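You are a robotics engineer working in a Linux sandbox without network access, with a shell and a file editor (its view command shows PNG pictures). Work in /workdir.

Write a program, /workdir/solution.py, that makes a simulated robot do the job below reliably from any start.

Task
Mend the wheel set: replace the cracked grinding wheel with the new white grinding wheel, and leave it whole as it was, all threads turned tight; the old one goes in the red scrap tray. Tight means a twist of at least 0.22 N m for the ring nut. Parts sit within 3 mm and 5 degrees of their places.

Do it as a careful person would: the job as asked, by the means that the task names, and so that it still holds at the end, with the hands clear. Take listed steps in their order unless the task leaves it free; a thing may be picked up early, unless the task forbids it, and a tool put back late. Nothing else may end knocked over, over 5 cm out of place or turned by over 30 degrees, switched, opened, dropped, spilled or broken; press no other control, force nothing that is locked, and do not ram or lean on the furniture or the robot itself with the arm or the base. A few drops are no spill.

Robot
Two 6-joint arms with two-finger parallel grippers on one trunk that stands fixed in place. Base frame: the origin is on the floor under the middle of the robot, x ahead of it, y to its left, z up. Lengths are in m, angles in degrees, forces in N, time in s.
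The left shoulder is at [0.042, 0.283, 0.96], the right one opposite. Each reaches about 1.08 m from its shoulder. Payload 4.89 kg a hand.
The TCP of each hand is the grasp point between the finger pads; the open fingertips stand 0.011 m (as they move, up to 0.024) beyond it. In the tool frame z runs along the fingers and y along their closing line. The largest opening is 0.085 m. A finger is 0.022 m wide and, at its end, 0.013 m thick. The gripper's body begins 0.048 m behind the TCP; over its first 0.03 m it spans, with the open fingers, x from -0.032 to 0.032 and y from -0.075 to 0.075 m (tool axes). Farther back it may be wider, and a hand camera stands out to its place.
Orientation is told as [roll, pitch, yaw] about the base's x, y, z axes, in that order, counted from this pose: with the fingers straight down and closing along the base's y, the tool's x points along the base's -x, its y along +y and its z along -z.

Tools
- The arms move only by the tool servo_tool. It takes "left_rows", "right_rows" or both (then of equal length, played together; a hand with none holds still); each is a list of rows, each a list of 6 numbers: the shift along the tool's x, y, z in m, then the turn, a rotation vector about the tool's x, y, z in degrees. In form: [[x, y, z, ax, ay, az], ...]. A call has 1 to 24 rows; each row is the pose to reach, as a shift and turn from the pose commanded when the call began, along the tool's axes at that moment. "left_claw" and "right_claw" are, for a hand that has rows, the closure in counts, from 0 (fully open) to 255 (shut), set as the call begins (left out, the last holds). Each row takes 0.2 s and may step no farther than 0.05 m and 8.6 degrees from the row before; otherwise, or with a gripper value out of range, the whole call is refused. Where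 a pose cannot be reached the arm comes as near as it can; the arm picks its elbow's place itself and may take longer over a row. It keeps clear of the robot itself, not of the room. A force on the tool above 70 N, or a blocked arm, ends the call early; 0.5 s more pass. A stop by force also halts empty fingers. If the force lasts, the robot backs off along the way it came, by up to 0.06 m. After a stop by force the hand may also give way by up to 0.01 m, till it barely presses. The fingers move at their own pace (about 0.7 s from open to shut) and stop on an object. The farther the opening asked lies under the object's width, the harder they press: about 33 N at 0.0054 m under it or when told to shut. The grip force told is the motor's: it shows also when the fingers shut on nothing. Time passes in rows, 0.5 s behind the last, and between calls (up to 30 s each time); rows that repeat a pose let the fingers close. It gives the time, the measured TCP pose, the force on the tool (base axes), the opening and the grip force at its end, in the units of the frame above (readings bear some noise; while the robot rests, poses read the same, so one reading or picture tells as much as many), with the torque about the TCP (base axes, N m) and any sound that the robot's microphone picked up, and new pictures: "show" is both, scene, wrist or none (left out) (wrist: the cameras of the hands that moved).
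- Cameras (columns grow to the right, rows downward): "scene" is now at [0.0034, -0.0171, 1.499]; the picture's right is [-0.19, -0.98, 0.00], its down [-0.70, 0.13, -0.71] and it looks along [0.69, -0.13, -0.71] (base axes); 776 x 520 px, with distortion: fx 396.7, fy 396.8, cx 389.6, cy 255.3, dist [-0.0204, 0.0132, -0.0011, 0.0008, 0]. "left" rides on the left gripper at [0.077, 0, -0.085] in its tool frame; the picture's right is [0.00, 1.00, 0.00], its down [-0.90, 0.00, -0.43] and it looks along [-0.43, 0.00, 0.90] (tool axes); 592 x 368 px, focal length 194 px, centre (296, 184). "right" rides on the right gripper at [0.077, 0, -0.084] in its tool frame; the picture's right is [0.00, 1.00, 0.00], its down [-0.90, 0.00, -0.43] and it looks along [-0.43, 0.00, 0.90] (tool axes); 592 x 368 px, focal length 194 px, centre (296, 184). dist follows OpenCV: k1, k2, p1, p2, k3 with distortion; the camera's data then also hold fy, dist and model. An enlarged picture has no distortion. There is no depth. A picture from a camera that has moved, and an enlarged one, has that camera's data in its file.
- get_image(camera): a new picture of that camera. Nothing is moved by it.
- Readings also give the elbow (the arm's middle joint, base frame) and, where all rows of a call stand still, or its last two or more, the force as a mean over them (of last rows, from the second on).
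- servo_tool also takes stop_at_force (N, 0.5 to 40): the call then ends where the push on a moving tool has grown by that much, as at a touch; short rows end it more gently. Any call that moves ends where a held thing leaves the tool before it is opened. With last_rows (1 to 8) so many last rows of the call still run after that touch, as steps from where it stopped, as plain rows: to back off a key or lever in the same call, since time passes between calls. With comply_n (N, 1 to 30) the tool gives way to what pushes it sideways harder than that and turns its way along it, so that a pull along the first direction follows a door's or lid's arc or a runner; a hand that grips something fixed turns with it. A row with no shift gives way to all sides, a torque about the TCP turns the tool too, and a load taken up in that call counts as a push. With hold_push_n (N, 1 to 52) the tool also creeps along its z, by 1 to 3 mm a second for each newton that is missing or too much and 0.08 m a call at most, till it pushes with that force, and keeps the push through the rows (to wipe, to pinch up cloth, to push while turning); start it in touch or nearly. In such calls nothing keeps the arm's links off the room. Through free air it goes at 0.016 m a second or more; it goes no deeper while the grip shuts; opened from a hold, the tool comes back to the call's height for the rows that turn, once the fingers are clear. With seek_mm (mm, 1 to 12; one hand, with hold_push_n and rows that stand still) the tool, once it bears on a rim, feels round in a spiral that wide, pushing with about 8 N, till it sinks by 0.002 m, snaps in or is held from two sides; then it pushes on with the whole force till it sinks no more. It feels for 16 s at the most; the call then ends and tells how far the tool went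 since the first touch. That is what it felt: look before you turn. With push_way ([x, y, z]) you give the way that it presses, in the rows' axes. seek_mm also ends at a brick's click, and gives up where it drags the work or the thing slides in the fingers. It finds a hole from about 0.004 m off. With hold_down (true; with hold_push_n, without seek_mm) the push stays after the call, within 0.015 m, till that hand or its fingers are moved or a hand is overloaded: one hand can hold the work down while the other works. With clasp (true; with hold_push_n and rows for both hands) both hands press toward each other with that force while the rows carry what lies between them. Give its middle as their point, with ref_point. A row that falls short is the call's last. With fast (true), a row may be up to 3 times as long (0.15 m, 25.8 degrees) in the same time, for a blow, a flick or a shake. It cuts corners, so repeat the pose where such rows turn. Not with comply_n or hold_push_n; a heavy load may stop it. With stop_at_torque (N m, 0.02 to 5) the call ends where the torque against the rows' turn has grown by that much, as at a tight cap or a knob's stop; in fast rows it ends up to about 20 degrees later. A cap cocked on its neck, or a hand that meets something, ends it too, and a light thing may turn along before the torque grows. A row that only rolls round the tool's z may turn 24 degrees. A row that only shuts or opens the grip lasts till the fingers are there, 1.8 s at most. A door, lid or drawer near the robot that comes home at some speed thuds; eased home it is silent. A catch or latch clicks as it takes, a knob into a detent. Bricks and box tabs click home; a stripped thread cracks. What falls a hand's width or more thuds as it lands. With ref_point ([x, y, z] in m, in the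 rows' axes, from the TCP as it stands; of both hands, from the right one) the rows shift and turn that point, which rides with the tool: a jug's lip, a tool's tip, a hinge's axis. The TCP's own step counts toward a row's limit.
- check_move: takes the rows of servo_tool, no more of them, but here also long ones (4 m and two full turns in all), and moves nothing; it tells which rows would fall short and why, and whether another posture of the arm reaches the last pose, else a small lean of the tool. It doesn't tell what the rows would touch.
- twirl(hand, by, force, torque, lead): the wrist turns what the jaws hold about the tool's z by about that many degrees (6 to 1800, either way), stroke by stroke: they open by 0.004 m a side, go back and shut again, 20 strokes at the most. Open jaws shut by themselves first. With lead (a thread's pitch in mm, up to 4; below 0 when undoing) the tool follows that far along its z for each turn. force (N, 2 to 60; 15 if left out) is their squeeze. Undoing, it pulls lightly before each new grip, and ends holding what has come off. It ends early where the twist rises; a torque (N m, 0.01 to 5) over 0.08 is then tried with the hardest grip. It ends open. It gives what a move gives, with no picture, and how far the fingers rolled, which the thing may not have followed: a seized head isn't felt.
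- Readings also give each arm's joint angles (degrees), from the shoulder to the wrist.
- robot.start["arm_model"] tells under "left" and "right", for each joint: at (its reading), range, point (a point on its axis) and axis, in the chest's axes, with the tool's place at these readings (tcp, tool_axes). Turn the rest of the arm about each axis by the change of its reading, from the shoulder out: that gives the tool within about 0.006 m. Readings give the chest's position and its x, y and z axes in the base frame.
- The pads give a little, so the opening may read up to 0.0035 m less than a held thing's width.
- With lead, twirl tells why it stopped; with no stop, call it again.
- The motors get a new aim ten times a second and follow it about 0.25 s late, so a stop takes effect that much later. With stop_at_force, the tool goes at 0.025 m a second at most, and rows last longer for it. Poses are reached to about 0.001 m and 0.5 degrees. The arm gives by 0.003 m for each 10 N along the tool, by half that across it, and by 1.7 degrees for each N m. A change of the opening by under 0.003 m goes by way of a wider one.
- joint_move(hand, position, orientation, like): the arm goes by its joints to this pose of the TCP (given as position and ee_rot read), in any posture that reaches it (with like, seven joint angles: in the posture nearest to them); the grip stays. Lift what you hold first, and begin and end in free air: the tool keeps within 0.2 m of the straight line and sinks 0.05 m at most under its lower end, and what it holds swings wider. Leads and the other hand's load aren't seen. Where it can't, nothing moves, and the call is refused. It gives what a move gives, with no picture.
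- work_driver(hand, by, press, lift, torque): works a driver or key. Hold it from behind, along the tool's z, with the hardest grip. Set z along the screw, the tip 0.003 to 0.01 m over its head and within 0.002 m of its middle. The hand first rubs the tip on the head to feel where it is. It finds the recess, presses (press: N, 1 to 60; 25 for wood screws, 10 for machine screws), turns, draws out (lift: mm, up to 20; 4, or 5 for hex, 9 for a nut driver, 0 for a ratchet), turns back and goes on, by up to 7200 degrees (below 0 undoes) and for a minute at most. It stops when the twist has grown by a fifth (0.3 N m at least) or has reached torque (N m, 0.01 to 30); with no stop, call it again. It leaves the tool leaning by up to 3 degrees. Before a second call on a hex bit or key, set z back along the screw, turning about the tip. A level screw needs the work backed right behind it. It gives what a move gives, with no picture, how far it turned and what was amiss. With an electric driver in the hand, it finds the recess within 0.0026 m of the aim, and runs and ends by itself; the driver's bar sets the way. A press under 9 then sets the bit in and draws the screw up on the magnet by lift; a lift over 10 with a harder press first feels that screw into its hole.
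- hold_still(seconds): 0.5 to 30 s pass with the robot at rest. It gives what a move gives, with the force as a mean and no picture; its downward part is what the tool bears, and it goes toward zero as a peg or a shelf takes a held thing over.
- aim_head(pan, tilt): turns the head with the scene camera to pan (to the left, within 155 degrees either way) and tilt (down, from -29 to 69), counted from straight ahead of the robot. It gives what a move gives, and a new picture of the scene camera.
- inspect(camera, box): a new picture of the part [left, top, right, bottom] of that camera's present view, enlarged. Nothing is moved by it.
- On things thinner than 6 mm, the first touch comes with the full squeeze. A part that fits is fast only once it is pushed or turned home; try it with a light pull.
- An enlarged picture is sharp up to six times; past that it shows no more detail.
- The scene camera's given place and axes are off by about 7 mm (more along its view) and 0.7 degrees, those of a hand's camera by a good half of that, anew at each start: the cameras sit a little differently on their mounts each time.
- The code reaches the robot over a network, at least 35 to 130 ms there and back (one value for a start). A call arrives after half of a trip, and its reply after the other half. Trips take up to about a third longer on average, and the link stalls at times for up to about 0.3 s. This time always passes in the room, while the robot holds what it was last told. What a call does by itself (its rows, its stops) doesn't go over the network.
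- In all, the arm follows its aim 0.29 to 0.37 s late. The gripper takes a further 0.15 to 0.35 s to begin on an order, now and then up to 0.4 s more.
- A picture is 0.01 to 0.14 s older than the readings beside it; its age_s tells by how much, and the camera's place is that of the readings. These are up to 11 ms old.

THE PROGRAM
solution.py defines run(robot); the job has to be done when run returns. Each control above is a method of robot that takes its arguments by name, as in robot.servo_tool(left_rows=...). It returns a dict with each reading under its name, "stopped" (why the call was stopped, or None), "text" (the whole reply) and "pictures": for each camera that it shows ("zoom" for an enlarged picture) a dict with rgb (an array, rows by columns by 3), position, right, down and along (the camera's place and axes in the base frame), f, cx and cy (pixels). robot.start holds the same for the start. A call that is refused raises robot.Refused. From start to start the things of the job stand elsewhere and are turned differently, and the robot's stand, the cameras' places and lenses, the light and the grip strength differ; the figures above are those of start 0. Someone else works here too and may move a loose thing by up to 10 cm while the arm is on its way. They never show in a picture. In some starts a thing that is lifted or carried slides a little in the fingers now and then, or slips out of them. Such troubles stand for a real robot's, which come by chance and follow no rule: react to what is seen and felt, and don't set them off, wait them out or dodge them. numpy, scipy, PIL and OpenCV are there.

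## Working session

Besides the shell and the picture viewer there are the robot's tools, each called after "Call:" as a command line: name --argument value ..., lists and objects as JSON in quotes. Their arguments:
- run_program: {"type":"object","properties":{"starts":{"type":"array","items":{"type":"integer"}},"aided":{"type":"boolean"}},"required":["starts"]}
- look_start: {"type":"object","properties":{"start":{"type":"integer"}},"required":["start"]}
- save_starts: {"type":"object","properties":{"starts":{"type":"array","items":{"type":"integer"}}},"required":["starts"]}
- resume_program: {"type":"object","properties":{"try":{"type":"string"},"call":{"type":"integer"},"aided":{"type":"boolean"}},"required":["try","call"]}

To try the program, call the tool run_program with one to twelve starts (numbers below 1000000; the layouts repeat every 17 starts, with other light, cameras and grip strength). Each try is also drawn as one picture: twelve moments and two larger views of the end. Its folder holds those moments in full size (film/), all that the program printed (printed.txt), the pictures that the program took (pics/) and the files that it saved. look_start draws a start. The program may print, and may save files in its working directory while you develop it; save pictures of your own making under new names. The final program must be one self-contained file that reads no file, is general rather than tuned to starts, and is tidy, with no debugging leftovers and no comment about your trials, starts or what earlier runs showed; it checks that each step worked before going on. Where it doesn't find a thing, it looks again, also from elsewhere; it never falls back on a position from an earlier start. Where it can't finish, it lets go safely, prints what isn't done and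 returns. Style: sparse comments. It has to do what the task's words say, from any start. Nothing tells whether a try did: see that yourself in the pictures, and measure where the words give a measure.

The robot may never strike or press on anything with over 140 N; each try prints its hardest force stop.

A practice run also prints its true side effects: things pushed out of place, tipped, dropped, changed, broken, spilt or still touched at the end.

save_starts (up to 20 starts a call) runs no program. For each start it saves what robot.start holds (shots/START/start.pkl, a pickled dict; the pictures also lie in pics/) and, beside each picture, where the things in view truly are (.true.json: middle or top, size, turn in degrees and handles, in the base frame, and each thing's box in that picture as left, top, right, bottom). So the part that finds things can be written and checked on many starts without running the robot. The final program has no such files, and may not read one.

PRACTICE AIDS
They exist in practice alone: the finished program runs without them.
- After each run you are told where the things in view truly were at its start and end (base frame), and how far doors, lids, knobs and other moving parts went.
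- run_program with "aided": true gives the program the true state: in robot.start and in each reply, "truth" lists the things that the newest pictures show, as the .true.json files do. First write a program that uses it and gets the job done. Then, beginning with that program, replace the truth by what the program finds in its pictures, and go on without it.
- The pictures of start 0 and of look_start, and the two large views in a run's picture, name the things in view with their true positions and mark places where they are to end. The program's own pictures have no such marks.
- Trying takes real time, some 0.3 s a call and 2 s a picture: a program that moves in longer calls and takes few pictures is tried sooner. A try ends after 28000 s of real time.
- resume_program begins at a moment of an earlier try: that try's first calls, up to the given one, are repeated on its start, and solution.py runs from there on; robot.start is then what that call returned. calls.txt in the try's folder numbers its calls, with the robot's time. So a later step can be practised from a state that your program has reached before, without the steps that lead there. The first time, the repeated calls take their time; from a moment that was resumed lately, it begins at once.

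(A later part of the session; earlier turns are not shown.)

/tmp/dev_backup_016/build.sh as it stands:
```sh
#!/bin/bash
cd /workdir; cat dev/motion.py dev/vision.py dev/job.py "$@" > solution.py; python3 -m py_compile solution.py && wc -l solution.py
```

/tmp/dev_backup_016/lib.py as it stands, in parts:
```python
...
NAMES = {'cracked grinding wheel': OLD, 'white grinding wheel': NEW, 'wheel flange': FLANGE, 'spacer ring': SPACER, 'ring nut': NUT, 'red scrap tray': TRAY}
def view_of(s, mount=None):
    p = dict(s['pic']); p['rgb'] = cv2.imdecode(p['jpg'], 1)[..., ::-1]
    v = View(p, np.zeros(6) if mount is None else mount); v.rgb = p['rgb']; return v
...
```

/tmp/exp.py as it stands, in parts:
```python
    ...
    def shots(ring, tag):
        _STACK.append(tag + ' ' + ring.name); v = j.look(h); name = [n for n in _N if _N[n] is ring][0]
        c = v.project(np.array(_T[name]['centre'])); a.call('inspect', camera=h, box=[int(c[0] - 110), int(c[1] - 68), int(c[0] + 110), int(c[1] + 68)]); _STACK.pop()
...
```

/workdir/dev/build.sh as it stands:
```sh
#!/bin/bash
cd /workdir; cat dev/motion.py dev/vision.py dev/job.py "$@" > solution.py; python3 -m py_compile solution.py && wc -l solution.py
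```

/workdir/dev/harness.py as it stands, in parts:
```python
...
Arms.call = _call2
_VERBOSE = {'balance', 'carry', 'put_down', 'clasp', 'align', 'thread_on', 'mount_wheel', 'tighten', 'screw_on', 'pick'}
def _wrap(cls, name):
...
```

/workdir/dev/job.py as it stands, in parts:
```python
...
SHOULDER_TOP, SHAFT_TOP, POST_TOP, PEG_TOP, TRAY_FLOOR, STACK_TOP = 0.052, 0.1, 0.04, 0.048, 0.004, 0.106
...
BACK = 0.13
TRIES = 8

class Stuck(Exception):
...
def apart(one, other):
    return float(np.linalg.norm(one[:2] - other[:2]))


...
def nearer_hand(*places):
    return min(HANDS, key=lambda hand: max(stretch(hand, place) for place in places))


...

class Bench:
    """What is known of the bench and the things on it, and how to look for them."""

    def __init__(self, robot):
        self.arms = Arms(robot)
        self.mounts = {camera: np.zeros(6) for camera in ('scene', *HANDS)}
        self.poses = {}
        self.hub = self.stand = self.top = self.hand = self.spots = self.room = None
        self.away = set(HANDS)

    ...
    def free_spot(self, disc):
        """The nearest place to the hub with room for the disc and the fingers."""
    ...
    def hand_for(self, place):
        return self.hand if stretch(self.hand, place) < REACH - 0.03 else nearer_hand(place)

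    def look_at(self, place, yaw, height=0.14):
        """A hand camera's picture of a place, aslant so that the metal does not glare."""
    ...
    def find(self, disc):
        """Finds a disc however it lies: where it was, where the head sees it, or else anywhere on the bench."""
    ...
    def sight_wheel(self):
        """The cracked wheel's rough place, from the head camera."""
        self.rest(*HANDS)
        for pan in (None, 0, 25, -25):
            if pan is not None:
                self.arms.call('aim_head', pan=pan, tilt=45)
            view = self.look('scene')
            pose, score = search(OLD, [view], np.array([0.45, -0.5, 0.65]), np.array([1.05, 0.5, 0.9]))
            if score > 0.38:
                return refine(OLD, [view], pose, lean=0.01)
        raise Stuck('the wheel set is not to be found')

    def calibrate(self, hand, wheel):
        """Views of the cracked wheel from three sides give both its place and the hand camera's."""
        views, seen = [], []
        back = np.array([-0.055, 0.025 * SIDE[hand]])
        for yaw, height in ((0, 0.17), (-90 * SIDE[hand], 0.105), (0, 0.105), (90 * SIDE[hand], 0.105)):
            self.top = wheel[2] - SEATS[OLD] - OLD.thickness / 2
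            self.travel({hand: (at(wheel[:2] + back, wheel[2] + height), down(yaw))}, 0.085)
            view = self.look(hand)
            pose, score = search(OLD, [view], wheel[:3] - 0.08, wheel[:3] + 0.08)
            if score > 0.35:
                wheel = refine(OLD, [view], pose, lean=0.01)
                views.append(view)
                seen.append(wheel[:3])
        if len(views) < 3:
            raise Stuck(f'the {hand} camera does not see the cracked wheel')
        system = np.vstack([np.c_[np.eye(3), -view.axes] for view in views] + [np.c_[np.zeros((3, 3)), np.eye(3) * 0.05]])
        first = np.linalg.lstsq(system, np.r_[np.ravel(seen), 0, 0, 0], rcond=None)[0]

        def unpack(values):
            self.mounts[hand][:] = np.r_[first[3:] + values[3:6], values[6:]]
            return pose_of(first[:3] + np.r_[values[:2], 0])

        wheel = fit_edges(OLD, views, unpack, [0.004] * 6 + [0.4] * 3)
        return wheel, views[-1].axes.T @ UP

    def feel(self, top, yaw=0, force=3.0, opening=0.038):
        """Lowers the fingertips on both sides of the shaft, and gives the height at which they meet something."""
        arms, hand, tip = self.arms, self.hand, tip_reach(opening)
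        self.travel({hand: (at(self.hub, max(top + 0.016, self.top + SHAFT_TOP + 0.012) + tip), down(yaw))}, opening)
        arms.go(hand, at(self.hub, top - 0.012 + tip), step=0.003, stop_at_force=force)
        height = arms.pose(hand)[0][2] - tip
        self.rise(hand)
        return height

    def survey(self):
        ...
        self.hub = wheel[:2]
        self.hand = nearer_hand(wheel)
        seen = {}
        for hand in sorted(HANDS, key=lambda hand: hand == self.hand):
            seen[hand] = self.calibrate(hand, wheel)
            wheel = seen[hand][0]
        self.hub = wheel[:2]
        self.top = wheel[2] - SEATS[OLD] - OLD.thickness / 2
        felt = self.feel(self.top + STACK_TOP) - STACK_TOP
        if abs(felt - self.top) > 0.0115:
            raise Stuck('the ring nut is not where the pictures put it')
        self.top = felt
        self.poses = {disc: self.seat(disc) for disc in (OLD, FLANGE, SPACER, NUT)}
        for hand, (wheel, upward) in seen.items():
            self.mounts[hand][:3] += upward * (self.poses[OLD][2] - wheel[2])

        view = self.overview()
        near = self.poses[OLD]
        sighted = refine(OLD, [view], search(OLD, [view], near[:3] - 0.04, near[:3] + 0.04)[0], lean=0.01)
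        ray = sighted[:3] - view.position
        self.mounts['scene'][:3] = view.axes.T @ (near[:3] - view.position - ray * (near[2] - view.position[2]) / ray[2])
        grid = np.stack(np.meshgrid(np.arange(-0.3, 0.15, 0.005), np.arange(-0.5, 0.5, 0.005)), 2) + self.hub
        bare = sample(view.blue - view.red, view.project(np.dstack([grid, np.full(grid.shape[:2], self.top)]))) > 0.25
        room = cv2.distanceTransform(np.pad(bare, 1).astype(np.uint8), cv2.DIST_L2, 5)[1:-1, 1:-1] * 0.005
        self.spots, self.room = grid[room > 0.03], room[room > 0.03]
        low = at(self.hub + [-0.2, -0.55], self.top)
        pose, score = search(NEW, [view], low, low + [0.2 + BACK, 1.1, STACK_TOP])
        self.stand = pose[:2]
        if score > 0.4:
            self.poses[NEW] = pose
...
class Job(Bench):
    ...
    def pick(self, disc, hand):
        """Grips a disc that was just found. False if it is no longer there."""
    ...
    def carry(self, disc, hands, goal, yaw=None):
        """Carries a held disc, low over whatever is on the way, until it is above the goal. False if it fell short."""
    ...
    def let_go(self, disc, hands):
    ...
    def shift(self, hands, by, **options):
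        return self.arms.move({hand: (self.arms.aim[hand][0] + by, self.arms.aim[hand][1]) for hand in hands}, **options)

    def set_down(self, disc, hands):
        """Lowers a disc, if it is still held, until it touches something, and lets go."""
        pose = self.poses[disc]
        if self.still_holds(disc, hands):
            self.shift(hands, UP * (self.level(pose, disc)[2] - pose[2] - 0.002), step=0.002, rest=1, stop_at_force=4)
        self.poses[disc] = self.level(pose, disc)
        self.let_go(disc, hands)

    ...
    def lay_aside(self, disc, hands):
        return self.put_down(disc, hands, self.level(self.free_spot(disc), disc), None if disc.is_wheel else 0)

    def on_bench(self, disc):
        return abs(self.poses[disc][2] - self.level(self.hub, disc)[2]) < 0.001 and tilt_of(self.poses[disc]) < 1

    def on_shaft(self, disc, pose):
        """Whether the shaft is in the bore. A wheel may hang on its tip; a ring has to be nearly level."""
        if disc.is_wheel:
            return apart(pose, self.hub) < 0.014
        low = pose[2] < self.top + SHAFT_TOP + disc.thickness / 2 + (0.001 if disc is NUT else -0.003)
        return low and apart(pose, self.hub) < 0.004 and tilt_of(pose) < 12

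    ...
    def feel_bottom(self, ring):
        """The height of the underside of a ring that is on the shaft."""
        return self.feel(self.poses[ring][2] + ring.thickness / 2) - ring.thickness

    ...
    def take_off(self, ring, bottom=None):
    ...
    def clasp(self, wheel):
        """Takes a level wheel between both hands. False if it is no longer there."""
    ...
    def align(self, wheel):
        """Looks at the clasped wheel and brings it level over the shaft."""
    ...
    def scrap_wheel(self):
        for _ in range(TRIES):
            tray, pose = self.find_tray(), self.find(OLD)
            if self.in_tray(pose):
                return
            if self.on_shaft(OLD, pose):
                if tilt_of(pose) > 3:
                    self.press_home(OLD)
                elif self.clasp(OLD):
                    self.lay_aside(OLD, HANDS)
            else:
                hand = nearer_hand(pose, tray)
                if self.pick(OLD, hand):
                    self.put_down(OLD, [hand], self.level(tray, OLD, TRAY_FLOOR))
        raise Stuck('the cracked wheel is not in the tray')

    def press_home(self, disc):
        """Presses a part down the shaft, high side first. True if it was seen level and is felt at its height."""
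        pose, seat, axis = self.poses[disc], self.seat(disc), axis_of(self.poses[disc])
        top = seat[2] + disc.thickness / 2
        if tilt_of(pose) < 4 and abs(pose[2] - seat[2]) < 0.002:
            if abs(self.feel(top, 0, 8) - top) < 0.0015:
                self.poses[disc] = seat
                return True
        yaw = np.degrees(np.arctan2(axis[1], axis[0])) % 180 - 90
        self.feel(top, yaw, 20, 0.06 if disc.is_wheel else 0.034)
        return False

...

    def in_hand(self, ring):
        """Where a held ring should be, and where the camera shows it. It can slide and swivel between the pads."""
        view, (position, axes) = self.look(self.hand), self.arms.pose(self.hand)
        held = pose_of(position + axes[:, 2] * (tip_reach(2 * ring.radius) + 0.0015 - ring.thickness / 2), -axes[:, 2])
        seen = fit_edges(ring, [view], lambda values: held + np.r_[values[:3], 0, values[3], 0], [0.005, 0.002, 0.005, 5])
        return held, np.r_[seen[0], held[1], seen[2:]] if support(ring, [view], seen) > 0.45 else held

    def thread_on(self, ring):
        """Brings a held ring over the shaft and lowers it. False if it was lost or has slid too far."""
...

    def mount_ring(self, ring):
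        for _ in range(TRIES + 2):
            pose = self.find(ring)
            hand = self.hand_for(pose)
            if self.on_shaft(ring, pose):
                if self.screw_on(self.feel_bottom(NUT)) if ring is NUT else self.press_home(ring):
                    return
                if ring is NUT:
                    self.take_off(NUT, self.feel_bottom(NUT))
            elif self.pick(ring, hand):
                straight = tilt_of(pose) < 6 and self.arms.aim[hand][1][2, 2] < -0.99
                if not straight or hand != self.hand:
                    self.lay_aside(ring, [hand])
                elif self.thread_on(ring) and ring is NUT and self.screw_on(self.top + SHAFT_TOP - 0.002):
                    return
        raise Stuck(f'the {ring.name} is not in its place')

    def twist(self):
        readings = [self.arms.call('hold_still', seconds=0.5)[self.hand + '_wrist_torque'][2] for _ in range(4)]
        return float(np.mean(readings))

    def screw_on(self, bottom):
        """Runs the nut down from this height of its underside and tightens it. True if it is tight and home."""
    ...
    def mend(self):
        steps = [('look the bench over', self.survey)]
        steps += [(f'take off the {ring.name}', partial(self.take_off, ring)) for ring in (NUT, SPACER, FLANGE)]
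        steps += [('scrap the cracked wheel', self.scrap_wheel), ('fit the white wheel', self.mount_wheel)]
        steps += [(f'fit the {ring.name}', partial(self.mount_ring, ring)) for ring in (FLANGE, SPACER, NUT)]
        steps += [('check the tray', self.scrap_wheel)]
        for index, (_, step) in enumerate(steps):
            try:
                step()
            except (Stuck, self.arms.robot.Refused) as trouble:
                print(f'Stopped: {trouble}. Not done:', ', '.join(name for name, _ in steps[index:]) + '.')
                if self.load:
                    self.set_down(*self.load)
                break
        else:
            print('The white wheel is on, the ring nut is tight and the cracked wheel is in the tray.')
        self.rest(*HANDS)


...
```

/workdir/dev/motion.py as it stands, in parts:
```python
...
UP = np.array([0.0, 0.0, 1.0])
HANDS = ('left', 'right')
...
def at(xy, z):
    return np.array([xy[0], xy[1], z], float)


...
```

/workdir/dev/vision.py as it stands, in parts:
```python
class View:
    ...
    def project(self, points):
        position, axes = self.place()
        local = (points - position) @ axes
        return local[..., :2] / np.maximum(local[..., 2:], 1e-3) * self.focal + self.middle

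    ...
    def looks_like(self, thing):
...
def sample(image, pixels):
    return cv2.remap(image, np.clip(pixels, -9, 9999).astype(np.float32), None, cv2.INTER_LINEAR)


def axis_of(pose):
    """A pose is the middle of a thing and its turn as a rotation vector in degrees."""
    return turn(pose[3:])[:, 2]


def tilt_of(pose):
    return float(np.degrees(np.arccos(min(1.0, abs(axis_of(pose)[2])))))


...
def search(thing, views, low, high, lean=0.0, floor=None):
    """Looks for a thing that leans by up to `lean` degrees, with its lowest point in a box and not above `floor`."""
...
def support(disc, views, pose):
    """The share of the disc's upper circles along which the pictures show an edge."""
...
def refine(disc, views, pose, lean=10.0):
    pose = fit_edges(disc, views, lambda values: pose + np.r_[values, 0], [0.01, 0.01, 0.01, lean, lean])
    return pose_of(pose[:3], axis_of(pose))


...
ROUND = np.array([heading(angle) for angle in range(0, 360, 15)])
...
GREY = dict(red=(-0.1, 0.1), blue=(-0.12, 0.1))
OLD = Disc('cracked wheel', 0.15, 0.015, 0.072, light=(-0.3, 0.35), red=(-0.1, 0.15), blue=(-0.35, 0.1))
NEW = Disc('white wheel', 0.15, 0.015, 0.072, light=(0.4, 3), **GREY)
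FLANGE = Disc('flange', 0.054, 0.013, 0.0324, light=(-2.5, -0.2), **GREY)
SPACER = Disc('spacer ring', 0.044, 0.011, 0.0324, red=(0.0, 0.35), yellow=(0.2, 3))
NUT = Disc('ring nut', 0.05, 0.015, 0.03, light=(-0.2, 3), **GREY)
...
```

View /tmp/m.png

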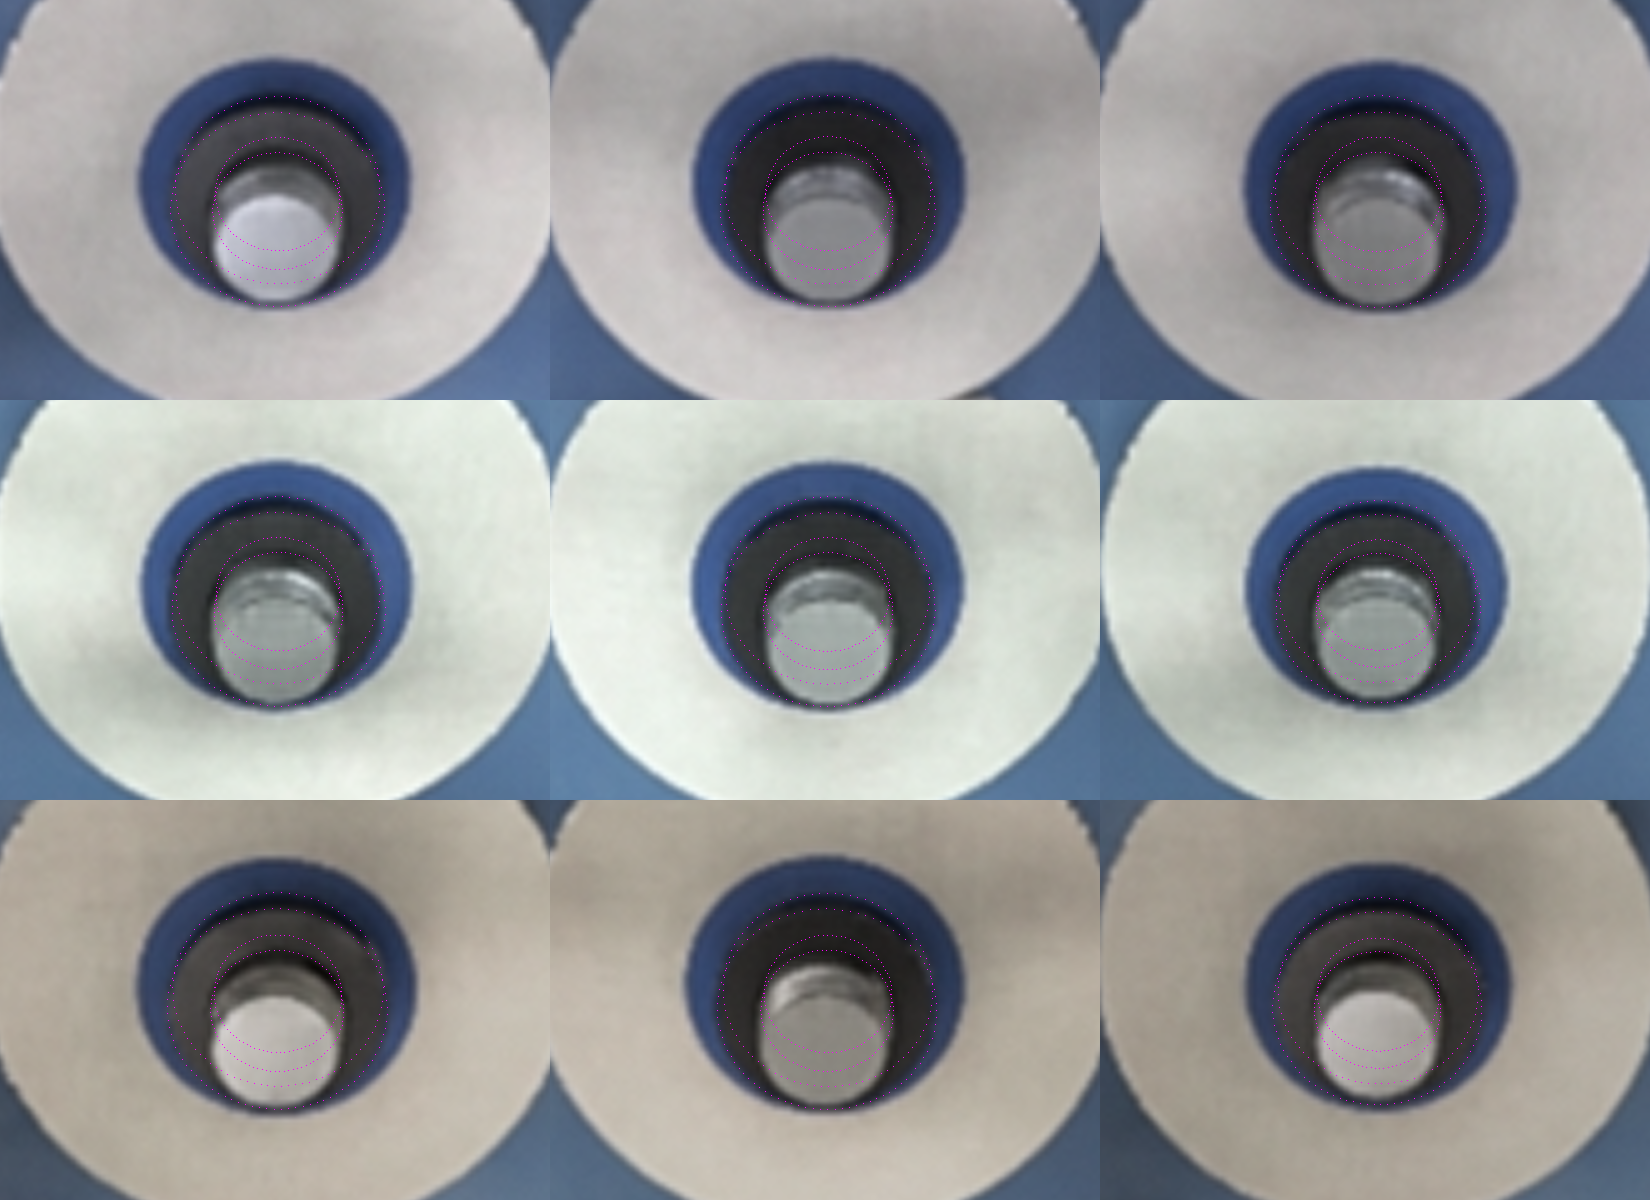

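```bash
cd /workdir && ls shots | tr '\n' ' '; cat dev/t_head.py; cat > /tmp/t2.py <<'EOF'
exec(open('/workdir/dev/data.py').read())
import sys
runs=sorted(r.split('/')[-1] for r in glob.glob('/workdir/runs/018_*'))
SEATS = {OLD: 0.052, NEW: 0.052, FLANGE: 0.067, SPACER: 0.08, NUT: 0.091}
inv={v:k for k,v in NAMES.items()}
from collections import defaultdict
res=defaultdict(list)
for r in runs+sorted(r.split('/')[-1] for r in glob.glob('/workdir/runs/017_*')):
    S=pickle.load(open(f'/workdir/runs/{r}/shots.pkl','rb'))
    for i,s in enumerate(S):
        if s['cam']=='scene' or not s['tag'].split('/')[-1].startswith('find') or s['top'] is None: continue
        if np.linalg.norm(s['pose'][s['cam']][0][:2]-s['hub'])>0.04: continue
        v=view_of(s,s['mount'])
        for d in (NEW,FLANGE,SPACER):
            seat=at(s['hub'],s['top']+SEATS[d]+d.thickness/2)
            there=np.linalg.norm(np.array(s['truth'][inv[d]]['centre'])-seat)<0.003
            near=ROUND[ROUND@(v.position-seat)>0]
            val=sample(v.looks_like(d),v.project(seat+near*(d.radius+d.inner)/2+UP*d.thickness/2)[None]).mean()
            res[d.name,there].append(val)
for k,x in sorted(res.items()): print(k,len(x),np.percentile(x,[0,5,50,95,100]).round(2))
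EOF
python3 /tmp/t2.py
```

```text
0 1 10 11 12 13 14 15 16 2 3 4 5 6 7 8 9 
import pickle
PITCH = 0.002
RINGS = {'ring nut': (0.050, 0.015), 'spacer ring': (0.044, 0.011), 'wheel flange': (0.054, 0.013)}
def clasp_pose(c, az, beta, w, r):
    u = heading(az); b = np.radians(beta)
    z = -u * np.sin(b) - UP * np.cos(b); x = -u * np.cos(b) + UP * np.sin(b)
    return c + u * np.sqrt(r * r - w * w / 4) - z * tip_reach(w) - x * 0.011, np.c_[x, np.cross(z, x), z]
class Job:
    def __init__(s, robot):
        s.r = robot; s.a = Arms(robot); s.T = {}; s.shots = []; s.upd(robot.start)
    def upd(s, o):
        for t in o.get('truth', []):
            if 'centre' not in t: continue
            old = s.T.get(t['name'])
            if old is None or np.linalg.norm(np.array(old['centre']) - t['centre']) > 0.0015 or abs(old['tilt'] - t['tilt']) > 1:
                if old is not None: print('      T', o.get('time_s'), t['name'], t['centre'], t['yaw'], t['tilt'])
            s.T[t['name']] = t
    def shot(s, cam, tag, box=None):
        o = s.r.inspect(camera=cam, box=box) if box else s.r.get_image(camera=cam)
        s.upd(o); p = dict(o['pictures']['zoom' if box else cam]); p['jpg'] = cv2.imencode('.png', p.pop('rgb')[..., ::-1])[1]
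        s.shots.append(dict(tag=tag, cam=cam, pic=p, truth={k: dict(v) for k, v in s.T.items()}, pose={h: s.a.pose(h) for h in HANDS}, opening={h: s.a.opening(h) for h in HANDS}))
    def P(s, n): return np.array(s.T[n]['centre'])
    def show(s, h, tag, st=None):
        o = s.a.last
        print(tag, h[0], o['time_s'], 'p', o[h + '_position'], 'r', o[h + '_ee_rot'], 'F', s.a.force(h).round(1).tolist(), 'T', o[h + '_wrist_torque'], 'w', o[h + '_grip_width'], 'g', o[h + '_grasp_force'], (st or '')[:70], ' '.join(l for l in o['text'].split('\n') if 'sound' in l or 'hear' in l))
    def home(s, hands=HANDS):
        s.a.move({h: (np.array([0.55, s.hub[1] + (0.40 if h == 'left' else -0.40), 1.0]), down()) for h in hands}, {h: 0 for h in hands})
('flange', np.False_) 112 [0.   0.   0.16 0.44 0.49]
('flange', np.True_) 223 [0.24 1.   1.   1.   1.  ]
('spacer ring', np.False_) 331 [0.   0.   0.   0.02 0.2 ]
('spacer ring', np.True_) 4 [0. 0. 0. 0. 0.]
('white wheel', np.False_) 77 [0. 0. 0. 1. 1.]
('white wheel', np.True_) 258 [0.82 0.9  1.   1.   1.  ]
```

```bash
cd /workdir && python3 - <<'EOF'
p='dev/job.py'; s=open(p).read()
a=s.index("    def press_home(self, disc):"); b=s.index("    def in_hand(self, ring):")
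s=s[:a]+'''    def press_down(self, disc):
        """Presses a part down the shaft, high side first."""
        axis = axis_of(self.poses[disc])
        yaw = np.degrees(np.arctan2(axis[1], axis[0])) % 180 - 90
        self.feel(self.top + SEATS[disc] + disc.thickness, yaw, 20, 0.06 if disc.is_wheel else 0.034)

    def is_home(self, disc):
        """Whether a part shows all round at its seat, and is felt at its height both ways."""
        seat = self.seat(disc)
        face = seat[:3] + UP * disc.thickness / 2
        for yaw in (90, -90):
            view = self.look_at(seat, yaw)
            near_half = face + ROUND[ROUND @ (view.position - face) > 0] * (disc.radius + disc.inner) / 2
            if sample(view.looks_like(disc), view.project(near_half)[None]).mean() < 0.6:
                return False
        if any(abs(self.feel(face[2], yaw, 6) - face[2]) > 0.0018 for yaw in (-90, 0)):
            return False
        self.poses[disc] = seat
        return True

    def lower_wheel(self):
        """Clasps the white wheel and lowers it over the shaft. False if it did not get that far."""
        if not self.clasp(NEW):
            return False
        seat = self.seat(NEW)
        if not (self.carry(NEW, HANDS, seat) and self.align(NEW)):
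            self.set_down(NEW, HANDS)
            return False
        self.shift(HANDS, UP * (seat[2] - self.poses[NEW][2]), step=0.003, rest=1, stop_at_force=12)
        self.poses[NEW] = seat
        self.let_go(NEW, HANDS)
        return True

    def mount_wheel(self):
        for _ in range(TRIES):
            pose = self.find(NEW)
            if self.on_shaft(NEW, pose):
                self.press_down(NEW)
                if self.is_home(NEW):
                    return
            elif self.on_bench(NEW) and apart(pose, self.free_spot(NEW)) < 0.02:
                if self.lower_wheel() and self.is_home(NEW):
                    return
            else:
                hand = nearer_hand(pose, self.free_spot(NEW))
                if self.pick(NEW, hand):
                    self.lay_aside(NEW, [hand])
        raise Stuck('the white wheel is not on the hub')

'''+s[b:]
s=s.replace("self.press_home(OLD)","self.press_down(OLD)")
a=s.index("    def mount_ring(self, ring):"); b=s.index("    def twist(self):")
s=s[:a]+'''    def bring_ring(self, ring):
        """Takes a ring that was just found to the shaft. One that lies badly is only laid flat within reach."""
        pose, hand = self.poses[ring], self.hand_for(self.poses[ring])
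        if not self.pick(ring, hand):
            return False
        if hand == self.hand and tilt_of(pose) < 6 and self.arms.aim[hand][1][2, 2] < -0.99:
            return self.thread_on(ring)
        self.lay_aside(ring, [hand])
        return False

    def mount_ring(self, ring):
        for _ in range(TRIES):
            if self.on_shaft(ring, self.find(ring)):
                self.press_down(ring)
            elif not self.bring_ring(ring):
                continue
            if self.is_home(ring):
                return
        raise Stuck(f'the {ring.name} is not in its place')

    def mount_nut(self):
        for _ in range(TRIES):
            if self.on_shaft(NUT, self.find(NUT)):
                if self.screw_on(self.feel_bottom(NUT)):
                    return
                self.take_off(NUT, self.feel_bottom(NUT))
            elif self.bring_ring(NUT) and self.screw_on(self.top + SHAFT_TOP - 0.002):
                return
        raise Stuck('the ring nut is not tight')

'''+s[b:]
s=s.replace("""for ring in (FLANGE, SPACER, NUT)]
        steps += [('check the tray', self.scrap_wheel)]""","""for ring in (FLANGE, SPACER)]
        steps += [('screw on the ring nut', self.mount_nut), ('check the tray', self.scrap_wheel)]""")
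s=s.replace("TRIES = 8","TRIES = 12")
s=s.replace("""            pose, score = search(OLD, [view], wheel[:3] - 0.08, wheel[:3] + 0.08)
            if score > 0.35:
""","""            slack = 0.03 if views else 0.07
            pose, score = search(OLD, [view], wheel[:3] - slack, wheel[:3] + slack)
            if score > 0.4:
""")
open(p,'w').write(s)
p='dev/vision.py'; s=open(p).read()
s=s.replace("light=(-0.3, 0.35), red=(-0.1, 0.15), blue=(-0.35, 0.1)","light=(-0.5, 0.3), red=(-0.06, 0.15), blue=(-0.35, 0.05)")
open(p,'w').write(s)
h=open('dev/harness.py').read().replace(' press_home ',' press_down is_home lower_wheel bring_ring mount_nut ').replace("'mount_wheel', 'tighten'","'lower_wheel', 'tighten'")
open('dev/harness.py','w').write(h)
EOF
cat > /tmp/t3.py <<'EOF'
exec(open('/workdir/dev/data.py').read())
import sys
runs=sorted(r.split('/')[-1] for r in glob.glob('/workdir/runs/018_*')+glob.glob('/workdir/runs/017_*'))[int(sys.argv[1])::2]
for r in runs:
    S=pickle.load(open(f'/workdir/runs/{r}/shots.pkl','rb'))
    c=np.array(S[0]['truth']['cracked grinding wheel']['centre']); out=[]
    for i,s in enumerate(S[:9]):
        v=view_of(s)
        if s['cam']=='scene': p,sc=search(OLD,[v],np.array([0.45, -0.5, 0.65]), np.array([1.05, 0.5, 0.9]))
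        else: p,sc=search(OLD,[v],c-0.07,c+0.07)
        q=refine(OLD,[v],p,lean=0.01)
        out.append('%.2f/%2.0f/%.2f'%(sc,np.linalg.norm(q[:3]-c)*1e3,support(OLD,[v],q)))
    print(r,*out,flush=True)
EOF
(python3 /tmp/t3.py 0 > /tmp/o0 & python3 /tmp/t3.py 1 > /tmp/o1; wait); cat /tmp/o0 /tmp/o1
```

```text
017_start0 0.52/39/0.82 0.57/ 2/0.83 0.55/ 2/0.78 0.55/ 2/0.74 0.65/ 2/0.97 0.59/ 2/0.89 0.59/ 3/0.85 0.54/ 2/0.79 0.63/ 2/0.88
017_start10 0.44/22/0.74 0.57/ 3/0.88 0.55/ 4/0.78 0.55/ 3/0.78 0.64/ 2/0.92 0.57/ 4/0.89 0.58/ 5/0.83 0.52/ 4/0.79 0.59/ 5/0.90
017_start12 0.50/15/0.78 0.57/ 6/0.89 0.61/ 7/0.85 0.56/ 6/0.81 0.60/ 7/0.89 0.60/ 2/0.89 0.58/ 2/0.83 0.57/ 3/0.81 0.66/ 3/0.93
017_start2 0.49/ 4/0.81 0.59/ 6/0.88 0.55/ 5/0.74 0.53/ 6/0.82 0.64/ 6/0.90 0.59/ 5/0.89 0.60/ 6/0.86 0.55/ 5/0.81 0.62/ 5/0.92
017_start5 0.48/ 9/0.78 0.60/ 1/0.93 0.57/ 1/0.83 0.57/ 1/0.79 0.66/ 2/0.94 0.57/ 2/0.88 0.58/ 3/0.81 0.52/ 3/0.79 0.61/ 4/0.88
017_start8 0.49/ 9/0.78 0.60/ 5/0.92 0.57/ 5/0.78 0.57/ 4/0.81 0.66/ 4/0.96 0.59/ 7/0.90 0.59/ 6/0.86 0.55/ 7/0.81 0.60/ 7/0.89
018_start0 0.53/39/0.82 0.56/ 2/0.86 0.55/ 2/0.78 0.54/ 2/0.74 0.65/ 2/0.96 0.59/ 2/0.88 0.59/ 3/0.83 0.55/ 2/0.81 0.63/ 2/0.90
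018_start14 0.51/13/0.86 0.58/ 8/0.90 0.59/ 7/0.88 0.55/ 8/0.82 0.62/ 8/0.86 0.60/ 5/0.88 0.55/ 5/0.78 0.55/ 4/0.81 0.66/ 5/0.99
018_start16 0.46/24/0.72 0.61/10/0.89 0.59/10/0.86 0.56/10/0.76 0.59/ 9/0.93 0.58/ 4/0.90 0.56/ 3/0.82 0.49/ 5/0.82 0.53/ 5/0.86
018_start19 0.49/20/0.74 0.62/ 9/0.89 0.57/ 9/0.79 0.54/ 9/0.81 0.64/ 9/0.94 0.59/ 8/0.92 0.59/ 8/0.83 0.54/ 8/0.81 0.63/ 9/0.92
018_start21 0.49/24/0.79 0.60/ 7/0.90 0.58/ 8/0.86 0.57/ 7/0.79 0.64/ 8/0.93 0.58/ 4/0.92 0.60/ 5/0.89 0.55/ 4/0.83 0.63/ 4/0.93
018_start5 0.47/ 9/0.78 0.60/ 1/0.90 0.56/ 2/0.82 0.56/ 1/0.81 0.66/ 2/0.90 0.57/ 2/0.86 0.58/ 3/0.81 0.52/ 3/0.79 0.62/ 4/0.88
017_start1 0.44/29/0.79 0.58/ 3/0.89 0.56/ 1/0.81 0.50/ 3/0.79 0.60/ 3/0.88 0.62/ 3/0.88 0.57/ 3/0.82 0.57/ 3/0.79 0.66/ 3/0.94
017_start11 0.48/12/0.79 0.60/ 3/0.92 0.56/ 4/0.82 0.58/ 3/0.81 0.67/ 3/0.96 0.59/ 8/0.89 0.58/ 9/0.83 0.54/ 8/0.81 0.59/ 8/0.92
017_start13 0.49/ 6/0.78 0.56/ 7/0.86 0.59/ 8/0.81 0.52/ 7/0.79 0.61/ 8/0.89 0.59/ 3/0.89 0.55/ 3/0.78 0.54/ 3/0.79 0.66/ 3/0.93
017_start4 0.47/25/0.82 0.59/ 1/0.89 0.58/ 2/0.85 0.53/ 1/0.82 0.61/ 1/0.90 0.60/ 6/0.89 0.56/ 6/0.82 0.55/ 5/0.83 0.64/ 5/0.93
017_start7 0.48/17/0.82 0.61/ 6/0.93 0.57/ 6/0.81 0.57/ 6/0.78 0.67/ 5/0.97 0.58/ 9/0.90 0.56/ 7/0.82 0.55/ 8/0.79 0.61/ 7/0.85
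017_start9 0.48/ 5/0.83 0.61/ 7/0.89 0.57/ 7/0.85 0.54/ 6/0.81 0.64/ 7/0.94 0.60/14/0.89 0.58/15/0.82 0.54/15/0.82 0.59/15/0.93
018_start13 0.49/ 6/0.78 0.57/ 7/0.88 0.59/ 8/0.81 0.52/ 7/0.79 0.60/ 8/0.90 0.59/ 3/0.88 0.56/ 3/0.78 0.54/ 3/0.82 0.66/ 3/0.94
018_start15 0.49/ 8/0.85 0.59/14/0.89 0.57/14/0.76 0.53/14/0.75 0.64/15/0.90 0.60/ 9/0.90 0.59/10/0.83 0.54/ 9/0.79 0.60/ 8/0.90
018_start18 0.50/15/0.82 0.58/ 4/0.88 0.57/ 4/0.82 0.53/ 3/0.81 0.62/ 4/0.89 0.60/ 6/0.89 0.56/ 4/0.82 0.57/ 5/0.81 0.67/ 5/0.93
018_start20 0.51/24/0.82 0.62/ 3/0.90 0.56/ 3/0.85 0.55/ 3/0.82 0.65/ 3/0.92 0.57/16/0.89 0.53/14/0.82 0.49/15/0.79 0.59/15/0.89
018_start23 0.48/17/0.81 0.58/ 4/0.90 0.57/ 4/0.86 0.54/ 4/0.81 0.63/ 4/0.94 0.61/ 4/0.90 0.57/ 3/0.85 0.56/ 4/0.82 0.66/ 3/0.97
018_start8 0.49/ 9/0.82 0.59/ 5/0.92 0.57/ 5/0.81 0.57/ 5/0.81 0.67/ 5/0.97 0.58/ 7/0.92 0.60/ 6/0.85 0.54/ 7/0.82 0.61/ 7/0.90
```

```bash
cd /workdir && for r in runs/017_* runs/018_*; do echo -n "$r "; grep -m1 -A3 "^  feel" $r/trace.txt | grep -E "feel" | tr -d '\n'; grep -m1 "^  hub" $r/trace.txt | cut -c1-230; done; python3 - <<'EOF'
p='/workdir/dev/job.py'; s=open(p).read()
s=s.replace("""            pose, score = search(OLD, [view], np.array([0.45, -0.5, 0.65]), np.array([1.05, 0.5, 0.9]))
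            if score > 0.38:
                return refine(OLD, [view], pose, lean=0.01)
""","""            pose = level_wheel(view, np.array([0.45, -0.5, 0.65]), np.array([1.05, 0.5, 0.9]))
            if pose is not None:
                return pose
""")
s=s.replace("""            pose, score = search(OLD, [view], wheel[:3] - slack, wheel[:3] + slack)
            if score > 0.4:
                wheel = refine(OLD, [view], pose, lean=0.01)
""","""            pose = level_wheel(view, wheel[:3] - slack, wheel[:3] + slack)
            if pose is not None:
                wheel = pose
""")
s=s.replace("""        sighted = refine(OLD, [view], search(OLD, [view], near[:3] - 0.04, near[:3] + 0.04)[0], lean=0.01)
        ray = sighted[:3] - view.position
        self.mounts['scene'][:3] = view.axes.T @ (near[:3] - view.position - ray * (near[2] - view.position[2]) / ray[2])
""","""        sighted = level_wheel(view, near - 0.06, near + 0.06)
        if sighted is not None:
            ray, truly = sighted[:3] - view.position, near - view.position
            self.mounts['scene'][:3] = view.axes.T @ (truly - ray * truly[2] / ray[2])
""").replace("near = self.poses[OLD]\n","near = self.poses[OLD][:3]\n")
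s=s.replace("""class Bench:
""","""def level_wheel(view, low, high):
    \"\"\"The pose of the cracked wheel, if the picture shows it level within a box.\"\"\"
    pose, score = search(OLD, [view], low, high)
    if score < 0.33:
        return None
    pose = refine(OLD, [view], pose, lean=0.01)
    return pose if support(OLD, [view], pose) > 0.55 else None


class Bench:
""")
s=s.replace("""    def feel(self, top, yaw=0, force=3.0, opening=0.038):""","""    def feel(self, top, yaw=0, force=3.0, opening=0.038, slack=0.014):""")
s=s.replace("max(top + 0.016, self.top","max(top + slack, self.top").replace("at(self.hub, top - 0.012 + tip)","at(self.hub, top - slack + tip)")
s=s.replace("""        felt = self.feel(self.top + STACK_TOP) - STACK_TOP
        if abs(felt - self.top) > 0.0115:""","""        felt = self.feel(self.top + STACK_TOP, slack=0.025) - STACK_TOP
        if abs(felt - self.top) > 0.023:""")
open(p,'w').write(s)
EOF
dev/build.sh dev/harness.py
```

```text
runs/017_start0   feel 0.8236    => feel 0.8258   hub [ 0.8186 -0.0692] top 0.7197944623025867 hand right err [0.6, 0.8, 0.3] tilt 0 {'scene': [-10.4, -8.0, 8.0, 0.0, 0.0, 0.0], 'left': [-1.7, -0.4, -1.0, 0.2, 0.1, 0.2], 'right': [1.3, -0.3, -1.4, -0.2, 0.0, 0.0]}
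runs/017_start1   feel 0.8280    => feel 0.8257   hub [0.7182 0.0799] top 0.7196944623025867 hand left err [0.2, -0.1, 0.2] tilt 0 {'scene': [21.6, -8.0, 7.3, 0.0, 0.0, 0.0], 'left': [-0.6, 0.5, 2.4, 0.1, -0.2, -0.1], 'right': [-1.2, 1.2, 0.2, -0.2, 0.1, -0.1]}
runs/017_start10   feel 0.8271    => feel 0.8258   hub [ 0.8175 -0.0204] top 0.7197944623025867 hand right err [-0.5, -0.4, 0.3] tilt 0 {'scene': [-9.3, 1.1, -1.1, 0.0, 0.0, 0.0], 'left': [2.8, -2.0, -0.1, 0.1, -0.3, 0.2], 'right': [-4.9, -1.4, 1.7, -0.2, 0.1, -0.0]}
runs/017_start11   feel 0.8194    => feel 0.8258   hub [ 0.7173 -0.0697] top 0.7197944623025867 hand right err [-0.7, 0.3, 0.3] tilt 0 {'scene': [-10.7, 2.9, -3.9, 0.0, 0.0, 0.0], 'left': [-2.9, -1.3, -0.5, -0.3, -0.2, 0.6], 'right': [-2.7, -2.1, -7.7, -0.2, 0.0, 0.2]}
runs/017_start12   feel 0.8262    => feel 0.8257   hub [0.7674 0.0294] top 0.7196944623025867 hand left err [-0.6, -0.6, 0.2] tilt 0 {'scene': [11.2, 8.5, -8.5, 0.0, 0.0, 0.0], 'left': [-1.0, 1.7, 1.2, 0.0, -0.1, 0.1], 'right': [-2.8, -2.5, 6.3, -0.4, 0.1, 0.1]}
runs/017_start13   feel 0.8258    => feel 0.8256   hub [0.8684 0.0305] top 0.7195944623025867 hand left err [0.4, 0.5, 0.1] tilt 0 {'scene': [4.2, -2.5, 2.8, 0.0, 0.0, 0.0], 'left': [-1.3, -3.1, -0.7, -0.2, -0.0, -0.2], 'right': [-4.0, 0.7, -7.1, -0.1, 0.2, 0.1]}
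runs/017_start2   feel 0.8267    => feel 0.8258   hub [ 0.8176 -0.0189] top 0.7197944623025867 hand right err [-0.4, 1.1, 0.3] tilt 0 {'scene': [-0.7, 1.9, -2.5, 0.0, 0.0, 0.0], 'left': [0.9, -2.1, -5.2, 0.1, 0.1, -0.5], 'right': [2.0, -4.7, -0.7, -0.0, 0.3, -0.3]}
runs/017_start4   feel 0.8208    => feel 0.8257   hub [ 0.718  -0.0204] top 0.7196944623025867 hand left err [0.0, -0.4, 0.2] tilt 0 {'scene': [18.9, 13.2, -12.7, 0.0, 0.0, 0.0], 'left': [0.5, 1.2, -5.3, -0.0, 0.2, -0.0], 'right': [-2.5, -0.6, 0.4, -0.2, 0.3, 0.3]}
runs/017_start5   feel 0.8268    => feel 0.8256   hub [ 0.7691 -0.1206] top 0.7195944623025867 hand right err [1.1, -0.6, 0.1] tilt 0 {'scene': [7.6, -4.0, 5.9, 0.0, 0.0, 0.0], 'left': [1.0, 1.9, -1.0, 0.3, 0.1, -0.1], 'right': [-2.9, 1.8, 2.1, 0.1, 0.2, 0.2]}
runs/017_start7   feel 0.8266    => feel 0.8258   hub [ 0.8666 -0.07  ] top 0.7197944623025867 hand right err [-1.4, 0.0, 0.3] tilt 0 {'scene': [-4.7, 5.6, -6.3, 0.0, 0.0, 0.0], 'left': [-4.7, 2.5, -2.5, -0.1, 0.2, 0.4], 'right': [0.6, 3.5, 4.4, -0.5, 0.1, -0.3]}
runs/017_start8   feel 0.8226    => feel 0.8257   hub [ 0.868  -0.0692] top 0.7196944623025867 hand right err [0.0, 0.8, 0.2] tilt 0 {'scene': [1.3, 7.1, -7.8, 0.0, 0.0, 0.0], 'left': [-0.6, 3.8, -2.9, -0.1, 0.1, 0.2], 'right': [-2.7, 6.1, -1.2, 0.1, -0.1, -0.0]}
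runs/017_start9   feel 0.8145    => feel 0.8258   hub [ 0.717  -0.0195] top 0.7197944623025867 hand right err [-1.0, 0.5, 0.3] tilt 0 {'scene': [4.1, 0.8, -0.7, 0.0, 0.0, 0.0], 'left': [5.3, -1.3, -1.9, 0.2, 0.2, 0.0], 'right': [-3.4, -5.0, -14.1, -0.1, 0.2, -0.3]}
runs/018_start0   feel 0.8235    => feel 0.8258   hub [ 0.8185 -0.0691] top 0.7197944623025867 hand right err [0.5, 0.9, 0.3] tilt 0 {'scene': [-10.3, -8.0, 8.0, 0.0, 0.0, 0.0], 'left': [-1.3, -0.6, -1.0, 0.2, -0.0, 0.4], 'right': [1.6, -0.5, -1.3, -0.3, -0.0, -0.0]}
runs/018_start13   feel 0.8256    => feel 0.8257   hub [0.8683 0.0306] top 0.7196944623025867 hand left err [0.3, 0.6, 0.2] tilt 0 {'scene': [4.2, -2.4, 2.7, 0.0, 0.0, 0.0], 'left': [-1.0, -3.4, -0.8, -0.3, -0.1, -0.2], 'right': [-4.5, 0.6, -7.1, -0.1, 0.4, 0.1]}
runs/018_start14   feel 0.8230    => feel 0.8257   hub [0.7678 0.0295] top 0.7196944623025867 hand left err [-0.2, -0.5, 0.2] tilt 0 {'scene': [0.8, -2.1, 2.1, 0.0, 0.0, 0.0], 'left': [-2.8, 0.6, -2.8, 0.2, -0.4, 0.0], 'right': [-1.1, -0.0, 7.1, -0.2, -0.3, 0.0]}
runs/018_start15   feel 0.8321    => feel 0.8257   hub [ 0.7678 -0.0211] top 0.7196944623025867 hand right err [-0.2, -1.1, 0.2] tilt 0 {'scene': [6.5, 3.5, -3.6, 0.0, 0.0, 0.0], 'left': [0.3, -3.2, -14.0, 0.4, 0.2, -0.6], 'right': [-2.6, 3.7, 8.0, 0.2, 0.1, 0.2]}
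runs/018_start16   feel 0.8089    => feel 0.8256 runs/018_start18   feel 0.8225    => feel 0.8259   hub [0.7174 0.0794] top 0.7198944623025867 hand left err [-0.6, -0.6, 0.4] tilt 0 {'scene': [-0.5, 2.1, -2.0, 0.0, 0.0, 0.0], 'left': [-1.1, 2.6, -1.0, -0.6, 0.0, 0.3], 'right': [0.6, 2.2, 0.4, -0.5, -0.4, 0.3]}
runs/018_start19   feel 0.8272    => feel 0.8259   hub [ 0.8176 -0.0194] top 0.7198944623025867 hand right err [-0.4, 0.6, 0.4] tilt 0 {'scene': [14.1, -12.3, 12.7, 0.0, 0.0, 0.0], 'left': [3.0, 4.4, 7.2, -0.0, -0.5, 0.4], 'right': [4.3, 2.8, 4.5, -0.4, 0.2, -0.3]}
runs/018_start20   feel 0.8157    => feel 0.8257   hub [ 0.8685 -0.071 ] top 0.7196944623025867 hand right err [0.5, -1.0, 0.2] tilt 0 {'scene': [21.1, 0.7, -0.8, 0.0, 0.0, 0.0], 'left': [-0.5, -3.9, 0.3, -0.3, 0.2, 0.1], 'right': [5.1, -4.8, -12.8, -0.2, 0.1, 0.1]}
runs/018_start21   feel 0.8219    => feel 0.8255   hub [ 0.7176 -0.0196] top 0.7194944623025867 hand right err [-0.4, 0.4, -0.0] tilt 0 {'scene': [-6.1, -7.6, 6.9, 0.0, 0.0, 0.0], 'left': [1.0, 3.3, 6.5, -0.3, -0.5, 0.4], 'right': [2.7, -0.7, -3.8, -0.2, -0.3, 0.0]}
runs/018_start23   feel 0.8276    => feel 0.8256   hub [0.7683 0.0803] top 0.7195944623025867 hand left err [0.3, 0.3, 0.1] tilt 0 {'scene': [-3.9, 8.8, -12.5, 0.0, 0.0, 0.0], 'left': [-1.9, -1.7, -0.2, 0.3, 0.3, -0.1], 'right': [1.5, -1.6, 2.3, 0.1, 0.1, 0.6]}
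runs/018_start5   feel 0.8268    => feel 0.8257   hub [ 0.7691 -0.1205] top 0.7196944623025867 hand right err [1.1, -0.5, 0.2] tilt 0 {'scene': [7.6, -4.0, 6.0, 0.0, 0.0, 0.0], 'left': [0.7, 2.1, -1.1, 0.3, 0.1, -0.3], 'right': [-3.0, 1.5, 2.1, -0.0, 0.2, 0.1]}
runs/018_start8   feel 0.8225    => feel 0.8255   hub [ 0.8681 -0.0694] top 0.7194944623025867 hand right err [0.1, 0.6, -0.0] tilt 0 {'scene': [1.5, 7.3, -8.0, 0.0, 0.0, 0.0], 'left': [-0.6, 4.2, -2.6, 0.0, 0.1, 0.2], 'right': [-2.8, 5.9, -1.0, 0.1, -0.1, 0.1]}
1268 solution.py
```

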